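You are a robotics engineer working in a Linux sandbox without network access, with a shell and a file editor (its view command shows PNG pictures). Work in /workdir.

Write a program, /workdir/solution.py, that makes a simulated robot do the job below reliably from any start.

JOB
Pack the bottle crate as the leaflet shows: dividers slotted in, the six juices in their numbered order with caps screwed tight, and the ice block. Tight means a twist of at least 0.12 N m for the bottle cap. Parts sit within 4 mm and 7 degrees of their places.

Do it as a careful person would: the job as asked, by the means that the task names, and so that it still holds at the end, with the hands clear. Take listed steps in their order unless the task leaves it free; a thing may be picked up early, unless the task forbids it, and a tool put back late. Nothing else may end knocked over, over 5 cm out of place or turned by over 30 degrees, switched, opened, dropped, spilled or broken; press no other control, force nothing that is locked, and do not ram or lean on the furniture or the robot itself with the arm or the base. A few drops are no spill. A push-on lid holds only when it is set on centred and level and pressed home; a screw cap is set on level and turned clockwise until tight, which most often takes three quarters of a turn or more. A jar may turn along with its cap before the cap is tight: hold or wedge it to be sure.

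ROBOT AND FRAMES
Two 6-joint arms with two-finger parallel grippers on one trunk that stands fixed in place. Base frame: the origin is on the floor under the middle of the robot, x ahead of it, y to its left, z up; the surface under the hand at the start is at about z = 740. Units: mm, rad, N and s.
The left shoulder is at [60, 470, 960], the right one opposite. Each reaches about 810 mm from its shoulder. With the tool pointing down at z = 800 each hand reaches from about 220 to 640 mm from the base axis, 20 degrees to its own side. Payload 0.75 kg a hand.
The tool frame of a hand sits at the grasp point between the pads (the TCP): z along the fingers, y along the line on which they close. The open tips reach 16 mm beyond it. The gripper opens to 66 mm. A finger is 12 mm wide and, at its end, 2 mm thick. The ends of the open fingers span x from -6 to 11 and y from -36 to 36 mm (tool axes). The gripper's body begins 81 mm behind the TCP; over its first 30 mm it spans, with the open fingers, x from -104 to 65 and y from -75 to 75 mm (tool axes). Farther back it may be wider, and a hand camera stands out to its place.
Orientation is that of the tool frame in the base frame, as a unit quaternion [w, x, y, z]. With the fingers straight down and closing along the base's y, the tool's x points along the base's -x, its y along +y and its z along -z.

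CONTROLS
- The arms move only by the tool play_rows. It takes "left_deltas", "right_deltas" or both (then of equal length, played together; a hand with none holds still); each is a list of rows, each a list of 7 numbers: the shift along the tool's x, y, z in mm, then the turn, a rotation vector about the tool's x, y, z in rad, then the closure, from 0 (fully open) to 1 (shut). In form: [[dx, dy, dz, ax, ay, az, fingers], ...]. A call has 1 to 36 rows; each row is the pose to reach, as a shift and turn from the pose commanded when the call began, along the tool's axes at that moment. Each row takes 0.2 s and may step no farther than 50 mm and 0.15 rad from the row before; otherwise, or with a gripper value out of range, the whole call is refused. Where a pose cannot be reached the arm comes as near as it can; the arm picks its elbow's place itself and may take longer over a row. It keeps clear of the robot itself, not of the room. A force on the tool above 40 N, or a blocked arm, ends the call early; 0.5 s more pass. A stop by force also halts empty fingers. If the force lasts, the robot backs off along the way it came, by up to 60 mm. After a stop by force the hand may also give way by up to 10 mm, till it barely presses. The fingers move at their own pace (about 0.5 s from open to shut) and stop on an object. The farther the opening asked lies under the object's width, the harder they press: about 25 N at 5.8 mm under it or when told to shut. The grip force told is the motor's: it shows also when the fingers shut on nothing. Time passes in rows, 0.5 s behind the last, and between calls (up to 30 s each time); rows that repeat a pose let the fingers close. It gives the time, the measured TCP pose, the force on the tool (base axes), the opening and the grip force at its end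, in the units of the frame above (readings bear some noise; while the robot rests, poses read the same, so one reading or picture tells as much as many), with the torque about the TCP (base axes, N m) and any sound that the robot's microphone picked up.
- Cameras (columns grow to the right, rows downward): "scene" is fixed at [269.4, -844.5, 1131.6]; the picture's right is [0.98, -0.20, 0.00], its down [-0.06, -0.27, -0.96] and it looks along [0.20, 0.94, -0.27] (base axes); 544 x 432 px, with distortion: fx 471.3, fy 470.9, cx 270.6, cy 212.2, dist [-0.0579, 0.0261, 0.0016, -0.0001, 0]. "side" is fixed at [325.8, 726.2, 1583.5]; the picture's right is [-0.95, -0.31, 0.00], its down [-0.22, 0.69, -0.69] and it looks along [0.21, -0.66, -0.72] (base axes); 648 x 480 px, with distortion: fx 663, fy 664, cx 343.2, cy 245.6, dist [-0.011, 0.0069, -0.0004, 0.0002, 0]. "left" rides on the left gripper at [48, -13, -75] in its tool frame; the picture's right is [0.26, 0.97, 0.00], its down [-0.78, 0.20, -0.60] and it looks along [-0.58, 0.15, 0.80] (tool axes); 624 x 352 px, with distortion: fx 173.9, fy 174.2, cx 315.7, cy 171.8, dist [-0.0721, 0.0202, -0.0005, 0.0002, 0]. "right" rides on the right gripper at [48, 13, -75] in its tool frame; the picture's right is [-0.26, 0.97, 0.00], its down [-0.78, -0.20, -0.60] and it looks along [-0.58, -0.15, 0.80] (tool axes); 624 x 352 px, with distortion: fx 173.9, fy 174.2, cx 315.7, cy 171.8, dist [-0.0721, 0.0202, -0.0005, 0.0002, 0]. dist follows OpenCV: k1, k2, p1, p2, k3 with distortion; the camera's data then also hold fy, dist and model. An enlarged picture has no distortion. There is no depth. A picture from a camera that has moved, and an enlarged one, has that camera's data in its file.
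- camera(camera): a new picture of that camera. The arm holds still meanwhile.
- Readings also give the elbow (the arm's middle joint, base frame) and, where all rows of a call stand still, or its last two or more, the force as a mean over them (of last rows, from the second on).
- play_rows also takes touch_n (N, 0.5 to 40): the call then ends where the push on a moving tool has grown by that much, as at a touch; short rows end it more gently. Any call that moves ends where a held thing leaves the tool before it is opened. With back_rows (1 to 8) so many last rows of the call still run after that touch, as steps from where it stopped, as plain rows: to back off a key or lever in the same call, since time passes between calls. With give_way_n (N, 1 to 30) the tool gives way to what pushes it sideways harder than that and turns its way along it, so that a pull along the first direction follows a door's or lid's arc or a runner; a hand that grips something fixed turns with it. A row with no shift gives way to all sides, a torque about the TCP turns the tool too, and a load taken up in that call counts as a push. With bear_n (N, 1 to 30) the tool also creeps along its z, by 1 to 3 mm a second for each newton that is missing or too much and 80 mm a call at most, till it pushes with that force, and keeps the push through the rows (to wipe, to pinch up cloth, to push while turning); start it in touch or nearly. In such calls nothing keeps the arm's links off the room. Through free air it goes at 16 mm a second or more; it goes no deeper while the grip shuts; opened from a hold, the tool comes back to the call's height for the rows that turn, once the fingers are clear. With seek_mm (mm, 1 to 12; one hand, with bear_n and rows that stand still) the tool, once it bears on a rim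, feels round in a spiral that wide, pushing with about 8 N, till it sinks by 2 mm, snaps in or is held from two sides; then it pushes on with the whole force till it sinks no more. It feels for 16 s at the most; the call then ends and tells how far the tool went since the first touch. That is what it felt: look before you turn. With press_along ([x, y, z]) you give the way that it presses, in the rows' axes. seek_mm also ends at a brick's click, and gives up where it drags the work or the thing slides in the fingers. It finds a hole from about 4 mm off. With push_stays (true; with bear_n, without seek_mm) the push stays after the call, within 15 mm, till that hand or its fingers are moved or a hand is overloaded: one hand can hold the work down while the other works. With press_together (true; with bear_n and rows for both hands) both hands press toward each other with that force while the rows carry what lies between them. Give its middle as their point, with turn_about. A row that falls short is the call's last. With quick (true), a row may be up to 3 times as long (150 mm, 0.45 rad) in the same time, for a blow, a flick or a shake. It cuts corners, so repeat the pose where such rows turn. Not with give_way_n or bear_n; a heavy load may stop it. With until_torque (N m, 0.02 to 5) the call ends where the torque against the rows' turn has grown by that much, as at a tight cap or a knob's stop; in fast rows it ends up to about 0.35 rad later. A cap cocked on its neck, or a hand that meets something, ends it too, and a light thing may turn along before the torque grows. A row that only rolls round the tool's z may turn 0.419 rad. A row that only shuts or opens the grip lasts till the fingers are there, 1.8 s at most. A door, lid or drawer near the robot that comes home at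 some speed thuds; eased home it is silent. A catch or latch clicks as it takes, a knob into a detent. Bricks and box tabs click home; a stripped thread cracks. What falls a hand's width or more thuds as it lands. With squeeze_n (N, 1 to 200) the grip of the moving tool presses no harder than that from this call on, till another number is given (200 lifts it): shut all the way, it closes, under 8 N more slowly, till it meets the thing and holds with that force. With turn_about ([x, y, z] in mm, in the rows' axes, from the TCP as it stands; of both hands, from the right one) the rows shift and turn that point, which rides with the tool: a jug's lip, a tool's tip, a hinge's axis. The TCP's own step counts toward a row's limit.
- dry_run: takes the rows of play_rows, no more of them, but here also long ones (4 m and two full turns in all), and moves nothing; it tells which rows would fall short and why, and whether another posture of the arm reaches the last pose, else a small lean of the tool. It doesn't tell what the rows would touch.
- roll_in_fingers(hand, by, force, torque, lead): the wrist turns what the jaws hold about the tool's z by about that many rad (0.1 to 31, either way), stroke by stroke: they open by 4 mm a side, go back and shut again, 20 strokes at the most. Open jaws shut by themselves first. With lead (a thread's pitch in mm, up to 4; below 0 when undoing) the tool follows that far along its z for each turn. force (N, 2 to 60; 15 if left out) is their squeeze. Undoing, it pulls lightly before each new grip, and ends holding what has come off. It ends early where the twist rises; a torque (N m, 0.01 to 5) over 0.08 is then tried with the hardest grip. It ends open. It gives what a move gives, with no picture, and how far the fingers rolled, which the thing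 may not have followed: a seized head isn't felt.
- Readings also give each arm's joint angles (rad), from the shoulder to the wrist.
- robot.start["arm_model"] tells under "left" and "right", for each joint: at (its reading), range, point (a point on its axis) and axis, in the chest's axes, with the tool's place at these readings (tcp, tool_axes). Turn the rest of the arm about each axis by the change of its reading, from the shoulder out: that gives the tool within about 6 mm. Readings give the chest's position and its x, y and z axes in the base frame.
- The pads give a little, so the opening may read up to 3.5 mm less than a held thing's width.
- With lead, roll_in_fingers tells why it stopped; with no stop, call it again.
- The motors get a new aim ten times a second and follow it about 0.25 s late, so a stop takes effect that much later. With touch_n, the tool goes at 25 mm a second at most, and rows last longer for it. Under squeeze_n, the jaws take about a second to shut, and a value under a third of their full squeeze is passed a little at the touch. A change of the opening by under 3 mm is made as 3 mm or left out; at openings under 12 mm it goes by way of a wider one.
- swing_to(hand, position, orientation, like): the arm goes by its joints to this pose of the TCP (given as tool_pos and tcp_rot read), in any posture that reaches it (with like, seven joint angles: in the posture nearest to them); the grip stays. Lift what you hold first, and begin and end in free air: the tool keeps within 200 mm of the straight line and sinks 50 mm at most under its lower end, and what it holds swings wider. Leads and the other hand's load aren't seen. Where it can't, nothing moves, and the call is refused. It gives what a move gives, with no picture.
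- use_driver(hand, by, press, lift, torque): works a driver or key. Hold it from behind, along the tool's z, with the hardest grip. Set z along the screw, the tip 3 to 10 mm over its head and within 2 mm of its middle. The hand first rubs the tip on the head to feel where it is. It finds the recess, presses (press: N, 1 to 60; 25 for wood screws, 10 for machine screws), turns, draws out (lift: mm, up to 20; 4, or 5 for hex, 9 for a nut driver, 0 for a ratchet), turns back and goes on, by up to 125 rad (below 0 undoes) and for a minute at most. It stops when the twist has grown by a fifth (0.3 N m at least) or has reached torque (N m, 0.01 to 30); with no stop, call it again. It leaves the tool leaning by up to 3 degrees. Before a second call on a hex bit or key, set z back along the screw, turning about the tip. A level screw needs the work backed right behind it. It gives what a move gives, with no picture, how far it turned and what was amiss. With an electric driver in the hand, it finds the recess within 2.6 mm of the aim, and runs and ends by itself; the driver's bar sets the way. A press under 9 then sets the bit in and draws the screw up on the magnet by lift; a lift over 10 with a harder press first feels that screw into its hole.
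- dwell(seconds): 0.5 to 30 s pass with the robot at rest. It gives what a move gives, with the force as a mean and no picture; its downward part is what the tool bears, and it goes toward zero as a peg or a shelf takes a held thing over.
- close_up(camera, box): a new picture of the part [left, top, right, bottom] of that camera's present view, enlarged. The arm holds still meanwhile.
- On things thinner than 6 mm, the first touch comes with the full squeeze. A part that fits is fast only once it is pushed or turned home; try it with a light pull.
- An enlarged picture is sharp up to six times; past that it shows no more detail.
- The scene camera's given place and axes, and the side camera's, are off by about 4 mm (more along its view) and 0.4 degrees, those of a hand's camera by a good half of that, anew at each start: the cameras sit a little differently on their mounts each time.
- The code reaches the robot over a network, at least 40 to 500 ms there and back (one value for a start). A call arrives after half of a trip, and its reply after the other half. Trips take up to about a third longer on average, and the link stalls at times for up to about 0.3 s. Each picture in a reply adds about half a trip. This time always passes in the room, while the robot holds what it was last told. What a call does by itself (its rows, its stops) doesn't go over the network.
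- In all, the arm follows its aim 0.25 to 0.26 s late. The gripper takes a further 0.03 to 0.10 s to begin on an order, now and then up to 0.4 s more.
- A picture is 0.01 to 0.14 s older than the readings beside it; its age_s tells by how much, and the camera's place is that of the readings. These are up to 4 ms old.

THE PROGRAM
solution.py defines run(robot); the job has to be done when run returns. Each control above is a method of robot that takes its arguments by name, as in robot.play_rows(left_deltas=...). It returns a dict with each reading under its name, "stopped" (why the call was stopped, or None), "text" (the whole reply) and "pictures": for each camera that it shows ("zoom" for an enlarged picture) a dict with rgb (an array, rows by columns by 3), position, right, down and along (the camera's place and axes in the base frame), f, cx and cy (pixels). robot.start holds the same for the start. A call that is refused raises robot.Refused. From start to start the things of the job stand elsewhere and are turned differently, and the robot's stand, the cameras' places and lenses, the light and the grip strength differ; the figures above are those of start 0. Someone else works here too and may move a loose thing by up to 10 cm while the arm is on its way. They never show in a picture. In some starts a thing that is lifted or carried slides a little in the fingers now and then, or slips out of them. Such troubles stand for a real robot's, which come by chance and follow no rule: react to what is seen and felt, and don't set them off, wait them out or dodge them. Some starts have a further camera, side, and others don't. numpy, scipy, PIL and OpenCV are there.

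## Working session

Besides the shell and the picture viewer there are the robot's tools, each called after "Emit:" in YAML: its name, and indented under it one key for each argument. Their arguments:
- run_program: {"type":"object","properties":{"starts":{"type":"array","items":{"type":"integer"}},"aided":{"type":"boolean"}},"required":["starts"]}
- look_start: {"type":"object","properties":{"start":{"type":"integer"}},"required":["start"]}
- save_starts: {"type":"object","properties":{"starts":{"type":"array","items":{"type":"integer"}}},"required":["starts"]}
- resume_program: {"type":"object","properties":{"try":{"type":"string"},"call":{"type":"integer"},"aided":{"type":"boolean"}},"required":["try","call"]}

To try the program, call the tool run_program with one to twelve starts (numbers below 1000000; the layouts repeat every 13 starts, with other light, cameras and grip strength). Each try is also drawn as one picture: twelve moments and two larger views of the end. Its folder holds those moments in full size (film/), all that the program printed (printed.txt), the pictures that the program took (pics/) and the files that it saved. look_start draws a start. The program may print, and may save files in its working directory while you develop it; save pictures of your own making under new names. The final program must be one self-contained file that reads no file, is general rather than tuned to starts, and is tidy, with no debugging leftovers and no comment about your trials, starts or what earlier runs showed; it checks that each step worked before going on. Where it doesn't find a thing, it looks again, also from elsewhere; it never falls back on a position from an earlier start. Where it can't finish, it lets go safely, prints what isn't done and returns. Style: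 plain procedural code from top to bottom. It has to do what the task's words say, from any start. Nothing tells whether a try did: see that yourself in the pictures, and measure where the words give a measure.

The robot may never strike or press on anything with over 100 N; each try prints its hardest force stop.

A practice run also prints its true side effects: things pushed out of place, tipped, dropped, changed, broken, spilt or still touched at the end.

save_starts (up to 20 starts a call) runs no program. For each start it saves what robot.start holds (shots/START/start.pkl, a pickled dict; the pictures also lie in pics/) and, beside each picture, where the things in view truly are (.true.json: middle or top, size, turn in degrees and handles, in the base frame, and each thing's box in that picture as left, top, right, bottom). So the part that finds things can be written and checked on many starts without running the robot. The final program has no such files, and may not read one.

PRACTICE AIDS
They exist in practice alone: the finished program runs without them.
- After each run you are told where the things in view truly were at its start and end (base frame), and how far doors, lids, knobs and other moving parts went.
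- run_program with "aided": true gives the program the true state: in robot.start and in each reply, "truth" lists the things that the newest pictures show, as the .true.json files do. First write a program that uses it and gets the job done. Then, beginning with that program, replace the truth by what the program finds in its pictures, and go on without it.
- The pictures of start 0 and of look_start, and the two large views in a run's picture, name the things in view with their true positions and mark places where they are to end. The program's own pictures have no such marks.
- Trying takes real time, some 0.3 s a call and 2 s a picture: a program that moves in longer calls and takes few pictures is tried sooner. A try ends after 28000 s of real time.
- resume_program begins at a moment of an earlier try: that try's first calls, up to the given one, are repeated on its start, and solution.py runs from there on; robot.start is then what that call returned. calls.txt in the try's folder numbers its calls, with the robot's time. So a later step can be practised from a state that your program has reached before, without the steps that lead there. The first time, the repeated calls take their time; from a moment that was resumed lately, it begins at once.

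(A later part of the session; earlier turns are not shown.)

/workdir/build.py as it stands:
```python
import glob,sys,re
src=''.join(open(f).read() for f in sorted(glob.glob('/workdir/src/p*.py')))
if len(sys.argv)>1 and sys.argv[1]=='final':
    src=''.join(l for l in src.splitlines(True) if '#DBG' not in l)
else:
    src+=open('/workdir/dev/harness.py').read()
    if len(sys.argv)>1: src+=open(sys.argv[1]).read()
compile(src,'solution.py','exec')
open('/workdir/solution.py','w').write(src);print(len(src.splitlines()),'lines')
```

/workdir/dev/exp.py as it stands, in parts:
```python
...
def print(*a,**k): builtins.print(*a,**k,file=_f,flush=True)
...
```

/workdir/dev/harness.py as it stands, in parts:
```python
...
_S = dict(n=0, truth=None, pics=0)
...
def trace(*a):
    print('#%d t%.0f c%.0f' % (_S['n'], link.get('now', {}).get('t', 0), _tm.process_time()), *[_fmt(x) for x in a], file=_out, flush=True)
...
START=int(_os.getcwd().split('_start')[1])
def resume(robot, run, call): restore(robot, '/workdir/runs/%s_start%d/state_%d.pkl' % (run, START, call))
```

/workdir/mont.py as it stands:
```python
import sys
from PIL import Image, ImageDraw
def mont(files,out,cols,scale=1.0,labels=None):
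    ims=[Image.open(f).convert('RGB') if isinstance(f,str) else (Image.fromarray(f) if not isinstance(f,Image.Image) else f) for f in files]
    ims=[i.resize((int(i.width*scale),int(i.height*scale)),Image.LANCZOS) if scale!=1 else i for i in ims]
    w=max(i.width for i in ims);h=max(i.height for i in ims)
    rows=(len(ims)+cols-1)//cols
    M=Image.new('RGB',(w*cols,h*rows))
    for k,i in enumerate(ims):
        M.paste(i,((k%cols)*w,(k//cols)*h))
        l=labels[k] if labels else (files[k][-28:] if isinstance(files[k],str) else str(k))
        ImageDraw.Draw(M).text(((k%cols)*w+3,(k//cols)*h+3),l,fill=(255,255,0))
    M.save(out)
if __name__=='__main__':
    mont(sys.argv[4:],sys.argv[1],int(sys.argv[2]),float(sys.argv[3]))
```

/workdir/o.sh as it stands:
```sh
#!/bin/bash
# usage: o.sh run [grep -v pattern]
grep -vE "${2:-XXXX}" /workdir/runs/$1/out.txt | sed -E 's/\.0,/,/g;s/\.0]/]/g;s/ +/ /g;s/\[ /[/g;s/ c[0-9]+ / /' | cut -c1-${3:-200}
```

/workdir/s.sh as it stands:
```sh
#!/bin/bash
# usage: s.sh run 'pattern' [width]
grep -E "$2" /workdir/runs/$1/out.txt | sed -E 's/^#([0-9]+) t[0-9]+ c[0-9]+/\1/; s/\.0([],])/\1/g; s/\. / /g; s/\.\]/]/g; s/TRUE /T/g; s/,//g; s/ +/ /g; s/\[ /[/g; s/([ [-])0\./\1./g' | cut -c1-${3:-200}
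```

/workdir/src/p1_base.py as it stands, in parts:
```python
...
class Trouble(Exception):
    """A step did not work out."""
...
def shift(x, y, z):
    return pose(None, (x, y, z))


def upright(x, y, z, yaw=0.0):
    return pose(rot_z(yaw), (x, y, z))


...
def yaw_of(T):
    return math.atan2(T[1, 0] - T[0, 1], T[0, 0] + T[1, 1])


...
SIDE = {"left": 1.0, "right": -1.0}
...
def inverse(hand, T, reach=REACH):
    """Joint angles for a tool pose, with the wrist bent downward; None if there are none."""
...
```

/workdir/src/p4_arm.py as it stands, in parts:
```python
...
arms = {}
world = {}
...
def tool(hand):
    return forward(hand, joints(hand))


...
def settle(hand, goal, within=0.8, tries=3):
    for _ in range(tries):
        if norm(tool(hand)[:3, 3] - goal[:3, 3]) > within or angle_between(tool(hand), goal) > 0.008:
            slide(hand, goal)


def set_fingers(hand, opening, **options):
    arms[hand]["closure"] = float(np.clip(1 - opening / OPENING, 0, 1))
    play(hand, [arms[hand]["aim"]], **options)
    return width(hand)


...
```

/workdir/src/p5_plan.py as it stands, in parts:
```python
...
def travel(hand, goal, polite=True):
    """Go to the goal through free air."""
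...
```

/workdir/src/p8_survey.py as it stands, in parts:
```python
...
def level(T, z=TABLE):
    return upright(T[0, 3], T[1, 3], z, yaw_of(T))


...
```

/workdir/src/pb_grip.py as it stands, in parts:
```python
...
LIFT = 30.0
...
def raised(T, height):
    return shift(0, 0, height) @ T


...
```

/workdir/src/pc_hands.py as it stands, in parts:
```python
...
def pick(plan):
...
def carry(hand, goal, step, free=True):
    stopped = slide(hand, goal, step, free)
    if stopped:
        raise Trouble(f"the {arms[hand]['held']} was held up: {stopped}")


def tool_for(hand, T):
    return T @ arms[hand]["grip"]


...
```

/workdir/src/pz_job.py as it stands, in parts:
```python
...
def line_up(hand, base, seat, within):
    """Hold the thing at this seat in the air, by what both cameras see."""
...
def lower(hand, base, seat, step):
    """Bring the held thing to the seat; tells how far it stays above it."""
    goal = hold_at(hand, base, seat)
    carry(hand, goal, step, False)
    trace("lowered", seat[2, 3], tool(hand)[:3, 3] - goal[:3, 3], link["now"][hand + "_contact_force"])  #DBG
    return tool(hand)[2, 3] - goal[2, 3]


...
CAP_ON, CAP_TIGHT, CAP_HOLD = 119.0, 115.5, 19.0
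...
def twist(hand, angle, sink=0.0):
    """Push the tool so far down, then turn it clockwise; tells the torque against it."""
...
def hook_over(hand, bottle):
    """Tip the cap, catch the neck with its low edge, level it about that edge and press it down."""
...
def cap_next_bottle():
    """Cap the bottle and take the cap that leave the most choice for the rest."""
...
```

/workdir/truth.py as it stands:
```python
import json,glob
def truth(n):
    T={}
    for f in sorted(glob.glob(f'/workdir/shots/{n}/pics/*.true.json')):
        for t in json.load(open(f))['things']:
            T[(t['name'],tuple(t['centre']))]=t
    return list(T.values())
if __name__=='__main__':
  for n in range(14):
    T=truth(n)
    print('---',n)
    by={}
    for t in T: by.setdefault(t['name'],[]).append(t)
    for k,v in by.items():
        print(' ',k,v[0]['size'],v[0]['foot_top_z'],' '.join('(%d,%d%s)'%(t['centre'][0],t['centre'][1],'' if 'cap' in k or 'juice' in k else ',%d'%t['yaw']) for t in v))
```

```bash
cd /workdir && ./s.sh 033_start2 "RESULT|stage|hooked|held cap" 170 | cut -c1-170 | head -120
```

```text
454 held cap 3 [.81 .64] 2 in hand [-.1 -0 .8] [0 -0 0] T[354 -89 900] y128.0 t1 err [.4 -.4 -0 ] 26.5 T[351 -88 810] y128.0 t0 err [1.4 .7 .2] 3.1
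458 held cap 3 [.84 .68] 2 in hand [.1 .1 -.2] [0 -0 -0] T[353 -89 894] y129.0 t1 err [.8 .2 .7] 25.6 T[351 -88 810] y128.0 t0 err [1.5 .7 .1] 1.9
462 stage [1.1 -1.1 -2.1] low [.5 -.9 -0 ]
463 stage [1.9 -2.9 -.7] low [.5 -.9 -0 ]
464 stage [2.9 .3 2.6] low [.5 -.9 -0 ]
465 stage [1.9 1.9 1.3] low [.5 -.9 -0 ]
466 stage [-1.1 4.6 4 ] low [.5 -.9 -0 ]
466 hooked [-1.1 4.6 4 ] [-4 -4.3 7.5]
467 RESULT bottle 3 0 0 True [([353 -83 873] 1)]
472 held cap 3 [.8 .58] 2 in hand [.3 .1 -.5] [0 -0 -0] T[354 -87 894] y129.0 t1 err [1.1 .7 .9] 25.3 T[353 -88 831] y125.0 t1 err [.5 .8 -21.2] 2.1
476 stage [1.1 .1 -2.7] low [.5 -.9 -0 ]
477 stage [2.1 -2.6 -.4] low [.5 -.9 -0 ]
478 stage [3.1 .2 .3] low [.5 -.9 -0 ]
479 stage [3 1 3.9] low [.5 -.9 -0 ]
480 stage [4.1 3.8 11 ] low [.5 -.9 -0 ]
480 hooked [4.1 3.8 11 ] [-3 -4.5 13]
481 RESULT bottle 3 2 0 False [([361 -84 885] 4)]
486 held cap 3 [.68 .7] 2 in hand [-.6 -.5 -3.9] [0 -0 -0] T[357 -88 900] y132.0 t3 err [.2 .1 -.5] 22.0 T[351 -86 810] y128.0 t0 err [2 .8 1.7] .1
490 stage [.7 -1.1 -3.1] low [.5 -.9 -0 ]
491 stage [1 -.7 -3.1] low [.5 -.9 -0 ]
492 stage [.3 -1.1 -2.9] low [.5 -.9 -0 ]
493 stage [.6 -.1 -2.4] low [.5 -.9 -0 ]
494 stage [-.2 1.8 1.6] low [.5 -.9 -0 ]
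494 hooked [-.2 1.8 1.6] [-3.6 -4.7 4.6]
495 RESULT bottle 3 -2 0 True [([353 -84 873] 1)]
500 held cap 3 [.73 .55] 2 in hand [.7 .6 -1.4] [0 -0 -0] T[354 -85 895] y132.0 t1 err [1.2 .6 .5] 21.9 T[353 -85 832] y127.0 t1 err [-0 .9 -21.6] .2
504 stage [-1.3 1.8 -1.6] low [.5 -.9 -0 ]
505 stage [2.7 -1.5 -.3] low [.5 -.9 -0 ]
506 stage [3.6 -1.3 .9] low [.5 -.9 -0 ]
507 stage [4.5 .4 3.6] low [.5 -.9 -0 ]
508 stage [2.7 2.1 5.3] low [.5 -.9 -0 ]
508 hooked [2.7 2.1 5.3] [-3.9 -6.1 9]
509 RESULT bottle 3 0 2 True [([359 -81 877] 24)]
514 held cap 3 [.85 .73] 2 in hand [4.2 -1 -3.2] [-8.6 -21.5 4.1] T[357 -82 903] y133.0 t24 err [1 -.1 .8] 17.0 T[352 -86 810] y130.0 t0 err [-.4 1.4 .9] -6.6
518 held cap 3 [.79 .76] 2 in hand [-.1 .1 -0 ] [0 -0 0] T[352 -86 894] y135.0 t6 err [1.8 .2 2 ] 14.9 T[352 -86 810] y130.0 t0 err [2.4 -.1 1.4] -2.0
522 stage [-17.6 10.7 9.4] low [.5 -.9 0 ]
523 stage [-20.8 13.7 11.1] low [.5 -.9 0 ]
524 stage [-24.4 17.8 10.3] low [.5 -.9 0 ]
525 stage [-23.2 17.4 11.8] low [.5 -.9 0 ]
526 stage [-22.2 17.3 16.7] low [.5 -.9 0 ]
526 hooked [-22.2 17.3 16.7] [-.9 4.9 5.8]
527 RESULT bottle 3 0 -2 False [([333 -71 886] 9)]
533 held cap 3 [.75 .58] 2 in hand [0 .2 -.8] [-0 -0 .1] T[381 -39 901] y139.0 t10 err [1.7 .4 2.8] 15.1 T[396 -51 810] y122.0 t0 err [.9 .4 1.3] 4.8
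538 held cap 3 [.77 .58] 2 in hand [-0 0 0] [-0 -0 0] T[380 -38 896] y140.0 t10 err [1 .4 2.3] 14.3 T[396 -51 810] y122.0 t0 err [.7 .6 1.4] 6.0
543 held cap 3 [.76 .6] 2 in hand [-.1 .1 0 ] [-0 -0 .1] T[378 -37 895] y140.0 t9 err [1.1 .8 3.2] 14.4 T[396 -51 810] y122.0 t0 err [.9 .2 1.4] 7.1
548 held cap 3 [.77 .58] 2 in hand [0 -.1 -0 ] [-0 -0 .1] T[379 -37 896] y139.0 t9 err [1.6 .1 3.1] 15.0 T[396 -51 810] y122.0 t0 err [1 .2 1.4] 5.4
555 stage [-21.5 16.9 10.1] low [.6 -.8 -0 ]
556 stage [-22.4 16.1 4.4] low [.6 -.8 -0 ]
557 stage [-22.7 17.8 9 ] low [.6 -.8 -0 ]
558 stage [-23.2 19.3 14.6] low [.6 -.8 -0 ]
559 stage [-28.3 25.1 21.4] low [.6 -.8 -0 ]
559 hooked [-28.3 25.1 21.4] [-1.9 5.3 10.5]
560 RESULT bottle 6 0 0 False [([368 -26 890] 7)]
565 held cap 3 [.68 .61] 2 in hand [-.5 -.5 .7] [-0 -0 .1] T[378 -37 895] y141.0 t8 err [1.7 .6 2.3] 14.6 T[396 -52 810] y125.0 t0 err [1.4 1.3 1.5] 2.8
570 held cap 3 [.75 .64] 2 in hand [.3 .5 -.6] [-0 -0 .1] T[380 -39 897] y141.0 t9 err [1.8 .7 2.5] 14.6 T[396 -52 810] y125.0 t0 err [1.8 1.3 1.7] .2
575 held cap 3 [.81 .62] 2 in hand [0 -0 -.1] [-0 -0 .1] T[380 -40 895] y141.0 t10 err [2 1 3.5] 14.8 T[396 -52 810] y125.0 t0 err [1.7 1.1 1.7] .1
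580 held cap 3 [.8 .65] 2 in hand [-.1 -0 .1] [-0 -0 0] T[380 -39 895] y142.0 t9 err [1.4 .4 3.1] 13.9 T[396 -52 810] y125.0 t0 err [1.9 1 1.6] -.8
587 stage [-20.5 15.6 10 ] low [.6 -.8 0 ]
588 stage [-25.3 16.8 3.9] low [.6 -.8 0 ]
589 stage [-25.1 18.8 8.6] low [.6 -.8 0 ]
590 stage [-23.9 20.3 14.3] low [.6 -.8 0 ]
591 stage [-28.9 26.1 21.4] low [.6 -.8 0 ]
591 hooked [-28.9 26.1 21.4] [-1.5 5.4 10.1]
592 RESULT bottle 6 2 0 False [([370 -26 890] 7)]
597 held cap 3 [.7 .63] 2 in hand [-.5 -.6 .7] [-0 -0 .1] T[379 -39 896] y143.0 t8 err [1.5 1 1.8] 14.4 T[397 -52 810] y125.0 t0 err [1 1 1.7] 3.8
602 held cap 3 [.69 .59] 2 in hand [.1 .1 -.1] [-0 -0 .1] T[381 -39 898] y144.0 t9 err [1.1 1 1.8] 13.6 T[397 -52 810] y125.0 t0 err [.7 .6 1.7] 6.0
607 held cap 3 [.73 .55] 2 in hand [.1 0 -.2] [-0 -0 .1] T[380 -39 897] y144.0 t10 err [1.8 .6 2.5] 13.6 T[397 -52 810] y125.0 t0 err [1.5 .7 1.9] -.9
612 held cap 3 [.76 .6] 2 in hand [-.1 0 0 ] [-0 -0 .1] T[380 -40 896] y144.0 t10 err [1.9 1.2 2.7] 13.7 T[397 -52 810] y125.0 t0 err [1.5 .8 1.7] -.6
619 stage [-19.1 13.9 9.7] low [.7 -.8 0 ]
620 stage [-22.9 15.6 3.3] low [.7 -.8 0 ]
621 stage [-18.7 14.1 8.5] low [.7 -.8 0 ]
622 stage [-21.1 18.1 14.1] low [.7 -.8 0 ]
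623 stage [-27.1 23.9 21 ] low [.7 -.8 0 ]
623 hooked [-27.1 23.9 21 ] [-.6 5.2 8.8]
624 RESULT bottle 6 -2 0 False [([369 -29 890] 7)]
629 held cap 3 [.69 .58] 2 in hand [-.3 -.1 .2] [-0 -0 .1] T[381 -39 897] y145.0 t9 err [1.4 .3 2.2] 14.4 T[395 -53 810] y128.0 t0 err [2.8 1.1 1.5] 5.9
634 held cap 3 [.68 .69] 2 in hand [.1 0 -.1] [-0 -0 .1] T[380 -38 896] y146.0 t10 err [1.5 1.1 2.3] 13.4 T[395 -53 810] y128.0 t0 err [2.3 .3 1.5] .9
639 held cap 3 [.74 .6] 2 in hand [.3 .5 -.6] [-0 -0 .1] T[380 -39 897] y145.0 t11 err [2.2 .6 3 ] 13.9 T[395 -53 810] y128.0 t0 err [2.5 2.1 1.5] 3.6
644 held cap 3 [.74 .65] 2 in hand [-.1 -.1 .1] [-0 -0 .1] T[380 -37 895] y146.0 t11 err [1.5 .3 2.6] 13.1 T[395 -53 810] y128.0 t0 err [2.3 .3 1.2] 1.1
651 stage [-17.7 14.4 10.4] low [.7 -.8 0 ]
652 stage [-18.9 16.5 12.2] low [.7 -.8 0 ]
653 stage [-22.8 18.6 9.1] low [.7 -.8 0 ]
654 stage [-24.5 20 15.2] low [.7 -.8 0 ]
655 stage [-31 25.8 21.8] low [.7 -.8 0 ]
655 hooked [-31 25.8 21.8] [-1.2 5.1 11.5]
656 RESULT bottle 6 0 2 False [([367 -25 890] 9)]
661 held cap 3 [.7 .61] 2 in hand [-.5 -.2 .6] [-0 -0 .1] T[381 -39 896] y146.0 t10 err [1.1 .8 2.4] 13.7 T[396 -52 810] y128.0 t0 err [2.9 -.5 1.3] 1.0
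666 held cap 3 [.7 .65] 2 in hand [.1 -.1 0 ] [-0 -0 .1] T[382 -40 897] y146.0 t10 err [1.4 1.6 2.4] 13.7 T[396 -52 810] y128.0 t0 err [2.5 .2 1.5] .9
671 held cap 3 [.74 .7] 2 in hand [.3 .4 -.6] [-0 -0 .1] T[381 -39 897] y147.0 t11 err [1.9 .8 2.8] 12.8 T[396 -52 810] y128.0 t0 err [2.7 -.9 1.7] -.1
676 held cap 3 [.8 .67] 2 in hand [-0 -0 -0] [-0 -0 0] T[382 -41 896] y147.0 t10 err [1.3 .7 2.8] 12.6 T[396 -52 810] y128.0 t0 err [2.3 .3 1.6] 3.2
683 stage [-21 16.7 9.4] low [.7 -.7 0 ]
684 stage [-20.6 17.8 11.3] low [.7 -.7 0 ]
685 stage [-23.8 17.8 8.4] low [.7 -.7 0 ]
686 stage [-22 18.3 14.4] low [.7 -.7 0 ]
687 stage [-27.7 22.4 21.5] low [.7 -.7 0 ]
687 hooked [-27.7 22.4 21.5] [-3.9 2.5 10.6]
688 RESULT bottle 6 0 -2 False [([371 -31 890] 9)]
```

```bash
cd /workdir && grep -l seek_mm runs/*/calls.txt | head; cat > dev/t7.py <<'E'
def dev_run(robot):
    resume(robot,'021',{2:441,4:379}[START])
    def screw(plan,bottle):
        hand=plan['hand']; pick(plan)
        above = tool_for(hand, raised(plan["goal"], 30))
        turn = -1.2 + SIDE[hand] * inverse(hand, above)[5]
        seat=shift(0,0,CAP_ON)
        for b in ['bottle 3','bottle 6','bottle 2']:
          travel(hand, tool_for(hand, level(world[b]['T'],746+149)@upright(0,0,0,yaw_of(plan['goal'])-yaw_of(world[b]['T'])-turn+0)))
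          for dx,dy in [(0,0),(2,0),(-2,0),(0,2),(0,-2)]:
            line_up(hand,b,raised(seat,22),2.5)
            world[b]['T']=shift(dx,dy,0)@world[b]['T']
            ok=hook_over(hand,b)
            robot.camera(camera=hand)
            c=[t for t in _S['truth'] if t['name']=='bottle cap' and t['centre'][2]>800]
            world[b]['T']=shift(-dx,-dy,0)@world[b]['T']
            twist(hand,-1.2);lower(hand,b,raised(seat,22),8);twist(hand,1.2)
            robot.camera(camera=hand)
            trace('RESULT',b,dx,dy,ok,[(t['centre'],t['tilt']) for t in c],max(t['centre'][2] for t in _S['truth'] if t['name']=='juice bottle'))
            c=[t for t in _S['truth'] if t['name']=='bottle cap' and t['centre'][2]>800]
            if c[0]['tilt']>8:
                here=tool(hand); g=arms[hand]['grip']
                travel(hand,raised(plan['at'],30)); carry(hand,raised(plan['at'],-3),5,False); set_fingers(hand,40); settle(hand,plan['at']);set_fingers(hand,0);carry(hand,raised(plan['at'],30),10); arms[hand]['grip']=plan['g']; travel(hand,here)
        raise Trouble('done')
    _p=pick
    def pk(plan):
        _p(plan); plan['at']=raised(tool(plan['hand']),-LIFT); plan['g']=arms[plan['hand']]['grip']
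    globals().update(screw_on=screw,pick=pk)
    cap_next_bottle()
E
python3 build.py dev/t7.py
```

```text
2247 lines
```

Emit:
resume_program:
  try: "021_start2"
  call: 441
  aided: true

```text
start 2: the program ran to its end; ended at 750 s after 57 calls; force stops 0; side effects: day cap4 is still touched; picture: runs/034_start2/film.png
truly, at the start (base frame, mm): bottle crate middle [536.0, -14.0, 773.0], turned -95.0 degrees; long divider middle [697.0, -311.0, 775.0], turned -85.0 degrees; short divider middle [626.0, -318.0, 775.0], turned -85.0 degrees; short divider middle [662.0, -314.0, 775.0], turned -85.0 degrees; ice block middle [643.0, -13.0, 784.0], turned 93.0 degrees; juice bottle middle [398.0, 60.0, 804.0], turned -39.0 degrees; juice bottle middle [452.0, 237.0, 804.0], turned -104.0 degrees; juice bottle middle [272.0, 223.0, 804.0], turned -147.0 degrees; juice bottle middle [670.0, 170.0, 804.0], turned -76.0 degrees; juice bottle middle [550.0, 174.0, 804.0], turned 97.0 degrees; juice bottle middle [667.0, 91.0, 804.0], turned 104.0 degrees; bottle cap middle [507.0, -185.0, 748.0], turned -84.0 degrees; bottle cap middle [339.0, -266.0, 748.0], turned 26.0 degrees; bottle cap middle [423.0, -181.0, 748.0], turned -77.0 degrees; bottle cap middle [315.0, -148.0, 748.0], turned -50.0 degrees; bottle cap middle [362.0, -77.0, 748.0], turned -27.0 degrees
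truly, at the end (base frame, mm): bottle crate middle [343.0, -44.0, 773.0], turned -54.0 degrees; long divider middle [334.0, -31.0, 775.0], turned -54.0 degrees; short divider middle [350.0, -54.0, 775.0], turned -144.0 degrees; short divider middle [317.0, -8.0, 775.0], turned -144.0 degrees; ice block middle [643.0, -13.0, 784.0], turned 93.0 degrees; juice bottle middle [278.0, -3.0, 810.0], turned -52.0 degrees; juice bottle middle [310.0, -46.0, 810.0], turned -143.0 degrees; juice bottle middle [341.0, -92.0, 811.0], turned 132.0 degrees; juice bottle middle [325.0, 31.0, 810.0], turned -144.0 degrees; juice bottle middle [358.0, -15.0, 810.0], turned 34.0 degrees; juice bottle middle [389.0, -59.0, 810.0], turned 120.0 degrees; bottle cap middle [507.0, -185.0, 748.0], turned -84.0 degrees; bottle cap middle [339.0, -266.0, 748.0], turned 26.0 degrees; bottle cap middle [423.0, -181.0, 748.0], turned -77.0 degrees; bottle cap middle [315.0, -148.0, 748.0], turned -50.0 degrees; bottle cap middle [338.0, -91.0, 874.0], turned -12.0 degrees
EXC ~~~~~^^^^^^^^^^^
  File "solution.py", line 1955, in twist
    raise Trouble(f"the {hand} hand was stopped while turning: {stopped}")
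<run_path>.Trouble: the right hand was stopped while turning: stopped in row 3 (right hand): the held thing left the tool; the commanded pose is now the measured one
```

```bash
cd /workdir && ./s.sh 034_start2 "RESULT|stage" 170 | sed -E 's/low.*//' | awk '/stage/{printf "%s", substr($0,10)} /RESULT/{print "\n   " $0}'
```

```text
 [.4 -.1 -2 ]  [-.8 .9 -.9]  [-.6 .9 -.5]  [-.3 1.7 -.8]  [1.8 3.1 3.7] 
   476 RESULT bottle 3 0 0 True [([352 -84 873] 0)] 810.00
 [-.6 -.6 -1.2]  [-2.7 -.2 -1.8]  [-3.4 -.6 -1.2]  [-3.3 -.1 -1.1]  [-.2 1.1 3.8] 
```

```bash
cd /workdir && ./o.sh 034_start2 "File|^ " 190 | head -30; tail -22 runs/034_start2/calls.txt | cut -c1-220
```

```text
#441 t660 plan cap 3 right lean 0.00 cost 0.38 drop 0.00 <317.0 -45.1 865.0 y8.8 t0.0> []
#441 t660 plan cap 3 right lean 0.00 cost 0.38 drop 0.00 <317.0 -45.1 865.0 y8.8 t0.0> []
#443 t666 refind cap 3 right <251.8 -219.7 740.6 y91.7 t0.6> 0.89 107 moved [0.9 -0.8 0.6] TRUE [252, -220, 748] y67.0 t0 err [-0.1 0.3 0.6] 24.7
#447 t672 at grip cap 3 [0.8 0.5 0.4] [-0. -0. 0.1]
#448 t674 shut cap 3 31.10 32.70
#454 t687 held cap 3 [0.73, 0.71] 2 in hand [-0.9 -0.7 -0.6] [0. -0. 0.] TRUE [352, -90, 901] y46.0 t0 err [0.9 -0.2 1.4] 24.2 TRUE [351, -88, 810] y128.0 t0 err [0.2 0.5 1.5] -2.8
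#454 t687 line up [-1.1 -1.5 6.2] [0.1 0.2 0. ]
#459 t693 held cap 3 [0.77, 0.64] 2 in hand [0.3 0.4 -0.3] [0. -0. 0.] TRUE [351, -86, 900] y46.0 t1 err [0.9 -1.2 1.1] 24.4 TRUE [351, -88, 810] y128.0 t0 err [0.4 -0. 1.4] -1.6
#459 t693 line up [1.2 -0.5 4.7] [1.1 -0.7 -0. ]
#464 t700 held cap 3 [0.82, 0.65] 2 in hand [0.1 -0.1 -0.2] [0. -0. -0.] TRUE [349, -86, 896] y46.0 t1 err [0.5 -1. 1.8] 24.6 TRUE [351, -88, 810] y128.0 t0 err [0.3 0.3 1.4] -1.3
#464 t700 line up [0.3 1.3 1.2] [0.2 -0. -0. ]
#467 t708 stage [0.4 -0.1 -2. ] low [-0.8 -0.6 -0. ]
#468 t709 stage [-0.8 0.9 -0.9] low [-0.8 -0.6 -0. ]
#469 t710 stage [-0.6 0.9 -0.5] low [-0.8 -0.6 -0. ]
#470 t712 stage [-0.3 1.7 -0.8] low [-0.8 -0.6 -0. ]
#471 t713 stage [1.8 3.1 3.7] low [-0.8 -0.6 -0. ]
#471 t713 hooked [1.8 3.1 3.7] [-2.1, -3, 1.8]
#474 t717 lowered 141.00 [1.5 1.4 1. ] [0, 0.2, -3.3]
#476 t719 RESULT bottle 3 0 0 True [([352, -84, 873], 0)] 810.00
#478 t719 held cap 3 [0.63, 0.65] 2 in hand [-5.4 -1.5 2.1] [0. -0. -0.] TRUE [345, -75, 898] y-2.0 t2 err [5.4 -5.6 0.2] 69.8 TRUE [343, -93, 810] y144.0 t0 err [-0.1 0.9 1.4] -7.3
#478 t719 line up [13.9 -1.3 1.5] [-1.7 -0.4 -0. ]
#482 t725 held cap 3 [0.27, 0.67] 2 in hand [-1.9 2. -7. ] [0. -0. 0.] TRUE [339, -89, 897] y-2.0 t1 err [3.3 -4.7 6.4] 69.6 TRUE [343, -93, 810] y144.0 t0 err [-0.5 -0.5 1.5] -12.6
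#485 t730 held cap 3 [0.67, 0.66] 2 in hand [-7.5 1.5 -1.3] [0. -0. 0.] TRUE [340, -87, 906] y-2.0 t1 err [0.1 -0.7 0.4] 69.6 TRUE [343, -93, 810] y144.0 t0 err [-0.8 -0.4 1.2] -12.6
#485 t730 line up [2.6 6.1 10.3] [0.1 -1.9 -0. ]
#490 t736 held cap 3 [0.75, 0.61] 2 in hand [0.1 0.1 -0.1] [0. -0. 0.] TRUE [345, -92, 897] y-2.0 t1 err [0. -0.6 1.1] 69.5 TRUE [343, -93, 810] y144.0 t0 err [-0. -0.2 1.3] -17.4
#490 t736 line up [0.3 -1.6 1.7] [1.3 0.6 0. ]
#492 t743 stage [-0.6 -0.6 -1.2] low [-0.8 -0.6 0. ]
#493 t744 stage [-2.7 -0.2 -1.8] low [-0.8 -0.6 0. ]
#494 t745 stage [-3.4 -0.6 -1.2] low [-0.8 -0.6 0. ]
#495 t747 stage [-3.3 -0.1 -1.1] low [-0.8 -0.6 0. ]
477 719.8 s close_up
478 720.8 s close_up
479 724.1 s play_rows
480 725.1 s play_rows
481 725.9 s close_up
482 726.7 s close_up
483 729.6 s play_rows
484 730.2 s close_up
485 731.1 s close_up
486 734.1 s play_rows
487 735.2 s play_rows
488 736.2 s play_rows
489 736.9 s close_up
490 737.9 s close_up
491 741.3 s play_rows
492 742.7 s play_rows
493 744.2 s play_rows
494 745.4 s play_rows
495 746.8 s play_rows
496 748.0 s play_rows
497 748.4 s camera
498 750.3 s play_rows
```

```bash
cd /workdir && cat dev/lib.py dev/f2.py | cut -c1-220; ls runs | tr '\n' ' '; du -sh runs; df -h /workdir | tail -1
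```

```text
import glob,pickle,sys,json,time
sys.path.append('/workdir')
from mont import mont
for f in sorted(glob.glob('/workdir/src/p*.py')): exec(compile(open(f).read(),f,'exec'))
record=truth_error=trace=show=keep=checkpoint=lambda *a:None
np.set_printoptions(precision=2,suppress=True,linewidth=170)
def oldview(l):
    p=l['pic'];U,_,V=np.linalg.svd(np.array([p['right'],p['down'],p['along']],float).T);T=pose(U@V,p['position'])
    v=dict(rgb=p['rgb'],f=p['f'],c=np.array([p['cx'],p['cy']]),T=T,told=T,hand=l['cam'],hands=[],slack=FIXED)
    if l['cam'] in SIDE:
        h=l['cam'];M=MOUNT0[h];v['q']=inverse(h,T@inv(M),700);v['width']=l['r'][h+'_width'];v['hands']=[(inv(M),finger_blocks(v['width']))]
    return v
MOUNT0={'left':pose(rot([-0.5436,-0.4197,1.2653]),[47.46,-12.39,-74.52]),'right':pose(rot([-0.4477,-0.5841,1.7595]),[47.29,12.31,-75.47])}
def draw(view,things,others=(),s=1,gamma=1):
    img=view['rgb'] if gamma==1 else (255*(view['rgb']/255.)**gamma).astype(np.uint8)
    img=cv2.resize(img,None,fx=s,fy=s,interpolation=cv2.INTER_CUBIC) if s!=1 else img.copy()
    oo=[t for t in things if t['kind'] in SOLIDS]+[o for o in others if all(o.get('name')!=t.get('name') for t in things)]
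    for t in things:
        e=seen_edges(view,t,oo)
        if len(e):
            u=project_edges(view,t['T'],e)[2]
            for x,y in ((u+.5)*s-.5).round().astype(int): img[y,x]=(0,255,0) if t['kind']!='bottle' else (0,255,255)
    return img
from truth import truth
KIND={'bottle crate':'crate','long divider':'long','short divider':'short','ice block':'ice','juice bottle':'bottle','bottle cap':'cap'}
def true_things(n):
    return [dict(name='t%d'%i,kind=KIND[t['name']],T=upright(t['centre'][0],t['centre'][1],t['foot_top_z'][0],t['yaw']*DEG),slack=STANDING) for i,t in enumerate(truth(n%13))]

def load_survey(n):
    L=pickle.load(open(f'/workdir/runs/008_start{n}/log.pkl','rb'))
    for h in SIDE: arms[h]=dict(offset=np.zeros(6),mount=MOUNT[h],held=None)
    V=[]
    for l in L:
        if l['cam'] in SIDE:
            v=oldview(l);v['read']=inverse(v['hand'],v['T']@inv(MOUNT[v['hand']]),np.inf);v['slack']=CALIBRATED
            if l['tag']=='survey': V.append(v)
            elif v['width']>60:
                globals()['zoom']=lambda h,b:v
                assert measure_mount(v['hand'])
    for v in V: refresh(v);v['hands']=[(inv(arms[v['hand']]['mount']),finger_blocks(66))]
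    return V
STARTS=(7,8,9,10,11,12,14,15,16,17,18,19)

def load_state(path):
    d=pickle.load(open('/workdir/runs/'+path,'rb')); arms.update(d['arms']); world.clear(); world.update(d['world']); link.update(d['link'])
def trace(*a): print(*[('<%.0f %.0f %.0f y%.0f>'%(*x[:3,3],yaw_of(x)/DEG) if isinstance(x,np.ndarray) and x.shape==(4,4) else '%.2f'%x if isinstance(x,float) else x) for x in a])
from lib import *
from scipy.optimize import least_squares
V=[]
for n in (7,8,9,10,11,12,14,15,16,17,18,19):
    for l in pickle.load(open(f'../runs/008_start{n}/log.pkl','rb')):
        if l['tag']=='fing' and l['r'][l['cam']+'_width']>60:
            v=oldview(l);v['T']=MOUNT0[l['cam']].copy();v['hands']=[];v['n']=n;V.append(v)
def lines(p,hand='left'):
    xf,xn,y,fx,fy,nx,ny,xo,yo=p
    out=[]
    for s in(-1,1):
        F=np.array([xf,s*y,16]);N=np.array([xn,s*y,16])
        df=np.array([fx,s*fy,-1]);dn=np.array([nx,s*ny,-1]);O=np.array([xo,s*yo,16])
        out+=[(F+3*df,F+22*df),(F+0.15*(N-F),N+0.1*(F-N)),(O+1*dn,O+22*dn)]
    return out
p=np.array([-1.88,8.55,33.26,-0.322,0.08,0.193,0.468,8.55,33.4])
def model(p,hand): 
    S=[segment(a,b,0.4 if i%3==1 else 0.7) for i,(a,b) in enumerate(lines(p,hand))]
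    return np.vstack(S),np.concatenate([np.full(len(s),i) for i,s in enumerate(S)])
for it in range(4):
    D=[]
    for v in V:
        E,I=model(p,v['hand'])
        v['T']=MOUNT0[v['hand']].copy();v['slack']=(3,3,3,.005,.005,.005)
        th=dict(name='f',kind='fingers',T=np.eye(4),slack=FIXED,edges=E)
        fit([v],[th],reaches=(40,30,20,14,10,6,4,3) if it else (40,30,20,14,12,10,10,8))
        P,Y,u,nn=project_edges(v,np.eye(4),E);ok=in_frame(v,u,Y);e,g=match_edges(v,u,nn,8 if it<2 else 3);ok&=g>0.03
        D.append(((u+e[:,None]*nn)[ok],I[ok]));v['score']=th['score']
    def res(x):
        r=[]
        for k,(v,(u,i)) in enumerate(zip(V,D)):
            s=x[9+6*k:15+6*k];w=dict(v,T=nudge(MOUNT0[v['hand']],s,MOUNT0[v['hand']][:3,3]))
            ab=pixels(w,np.array(lines(x[:9],v['hand'])))[0];t=ab[:,1]-ab[:,0];t/=np.linalg.norm(t,axis=1,keepdims=True)
            d=u-ab[i,0];r+=[(d[:,0]*t[i,1]-d[:,1]*t[i,0])*0.5,s/np.array([2,2,2,.005,.005,.005])]
        return np.concatenate(r)
    x0=np.concatenate([p]+[np.r_[v['T'][:3,3]-MOUNT0[v['hand']][:3,3],rotvec(v['T'][:3,:3]@MOUNT0[v['hand']][:3,:3].T)] for v in V])
    s=least_squares(res,x0,loss='soft_l1',f_scale=0.7,max_nfev=25,x_scale='jac');p=s.x[:9]
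    print(p.round(3).tolist(),np.sqrt(np.mean(s.fun**2)),np.mean([v['score'] for v in V]))
X=s.x[9:].reshape(-1,6)
for v,x in list(zip(V,X))[:4]: print(v['n'],v['hand'],x[:3],np.degrees(x[3:]),round(v['score'],2))
X[:,3:]/=DEG;print(X[::2].mean(0),X[1::2].mean(0),X.std(0))
002_start0 003_start0 004_start0 004_start13 005_start0 006_start0 007_start0 008_start10 008_start11 008_start12 008_start14 008_start15 008_start16 008_start17 008_start18 008_start19 008_start7 008_start8 008_start9 009_start0 009_start1 009_start2 009_start7 010_start0 011_start0 012_start0 013_start0 014_start0 015_start0 016_start0 017_start0 018_start0 019_start0 020_start0 021_start1 021_start2 021_start3 021_start4 022_start3 023_start3 024_start3 025_start3 026_start3 027_start2 028_start2 029_start2 030_start2 031_start2 032_start2 033_start2 034_start2 1010M	runs
/dev/vda        252G  2.5G   79G   3% /
```

```bash
cd /workdir && python3 - <<'E'
import json,glob,collections
c=collections.Counter()
for n in range(13):
    for f in glob.glob(f'shots/{n}/**/*.true.json',recursive=True):
        d=json.load(open(f)); L=d['things'] if isinstance(d,dict) else d
        for t in L: c[t['name']]+=1
print(c)
E
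ls shots/0 shots/0/pics; python3 mont.py m.png 4 0.72 $(for n in 0 1 2 3 4 5 6 7 8 9 10 11; do ls shots/$n/pics/*scene.png; done)
```

```text
Counter({'juice bottle': 312, 'bottle cap': 260, 'short divider': 104, 'bottle crate': 52, 'long divider': 52, 'ice block': 52})
shots/0:
pics
start.pkl

shots/0/pics:
000_left.json
000_left.png
000_left.true.json
000_right.json
000_right.png
000_right.true.json
000_scene.json
000_scene.png
000_scene.true.json
000_side.json
000_side.png
000_side.true.json
```

```bash
cd /workdir && ls -la m.png && python3 mont.py m.png 4 0.72 $(for n in 0 1 2 3 4 5 6 7 8 9 10 11; do ls shots/$n/pics/*scene.png; done)
```

```text
-rw-r--r-- 1 agent agent 2178064 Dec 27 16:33 m.png
```

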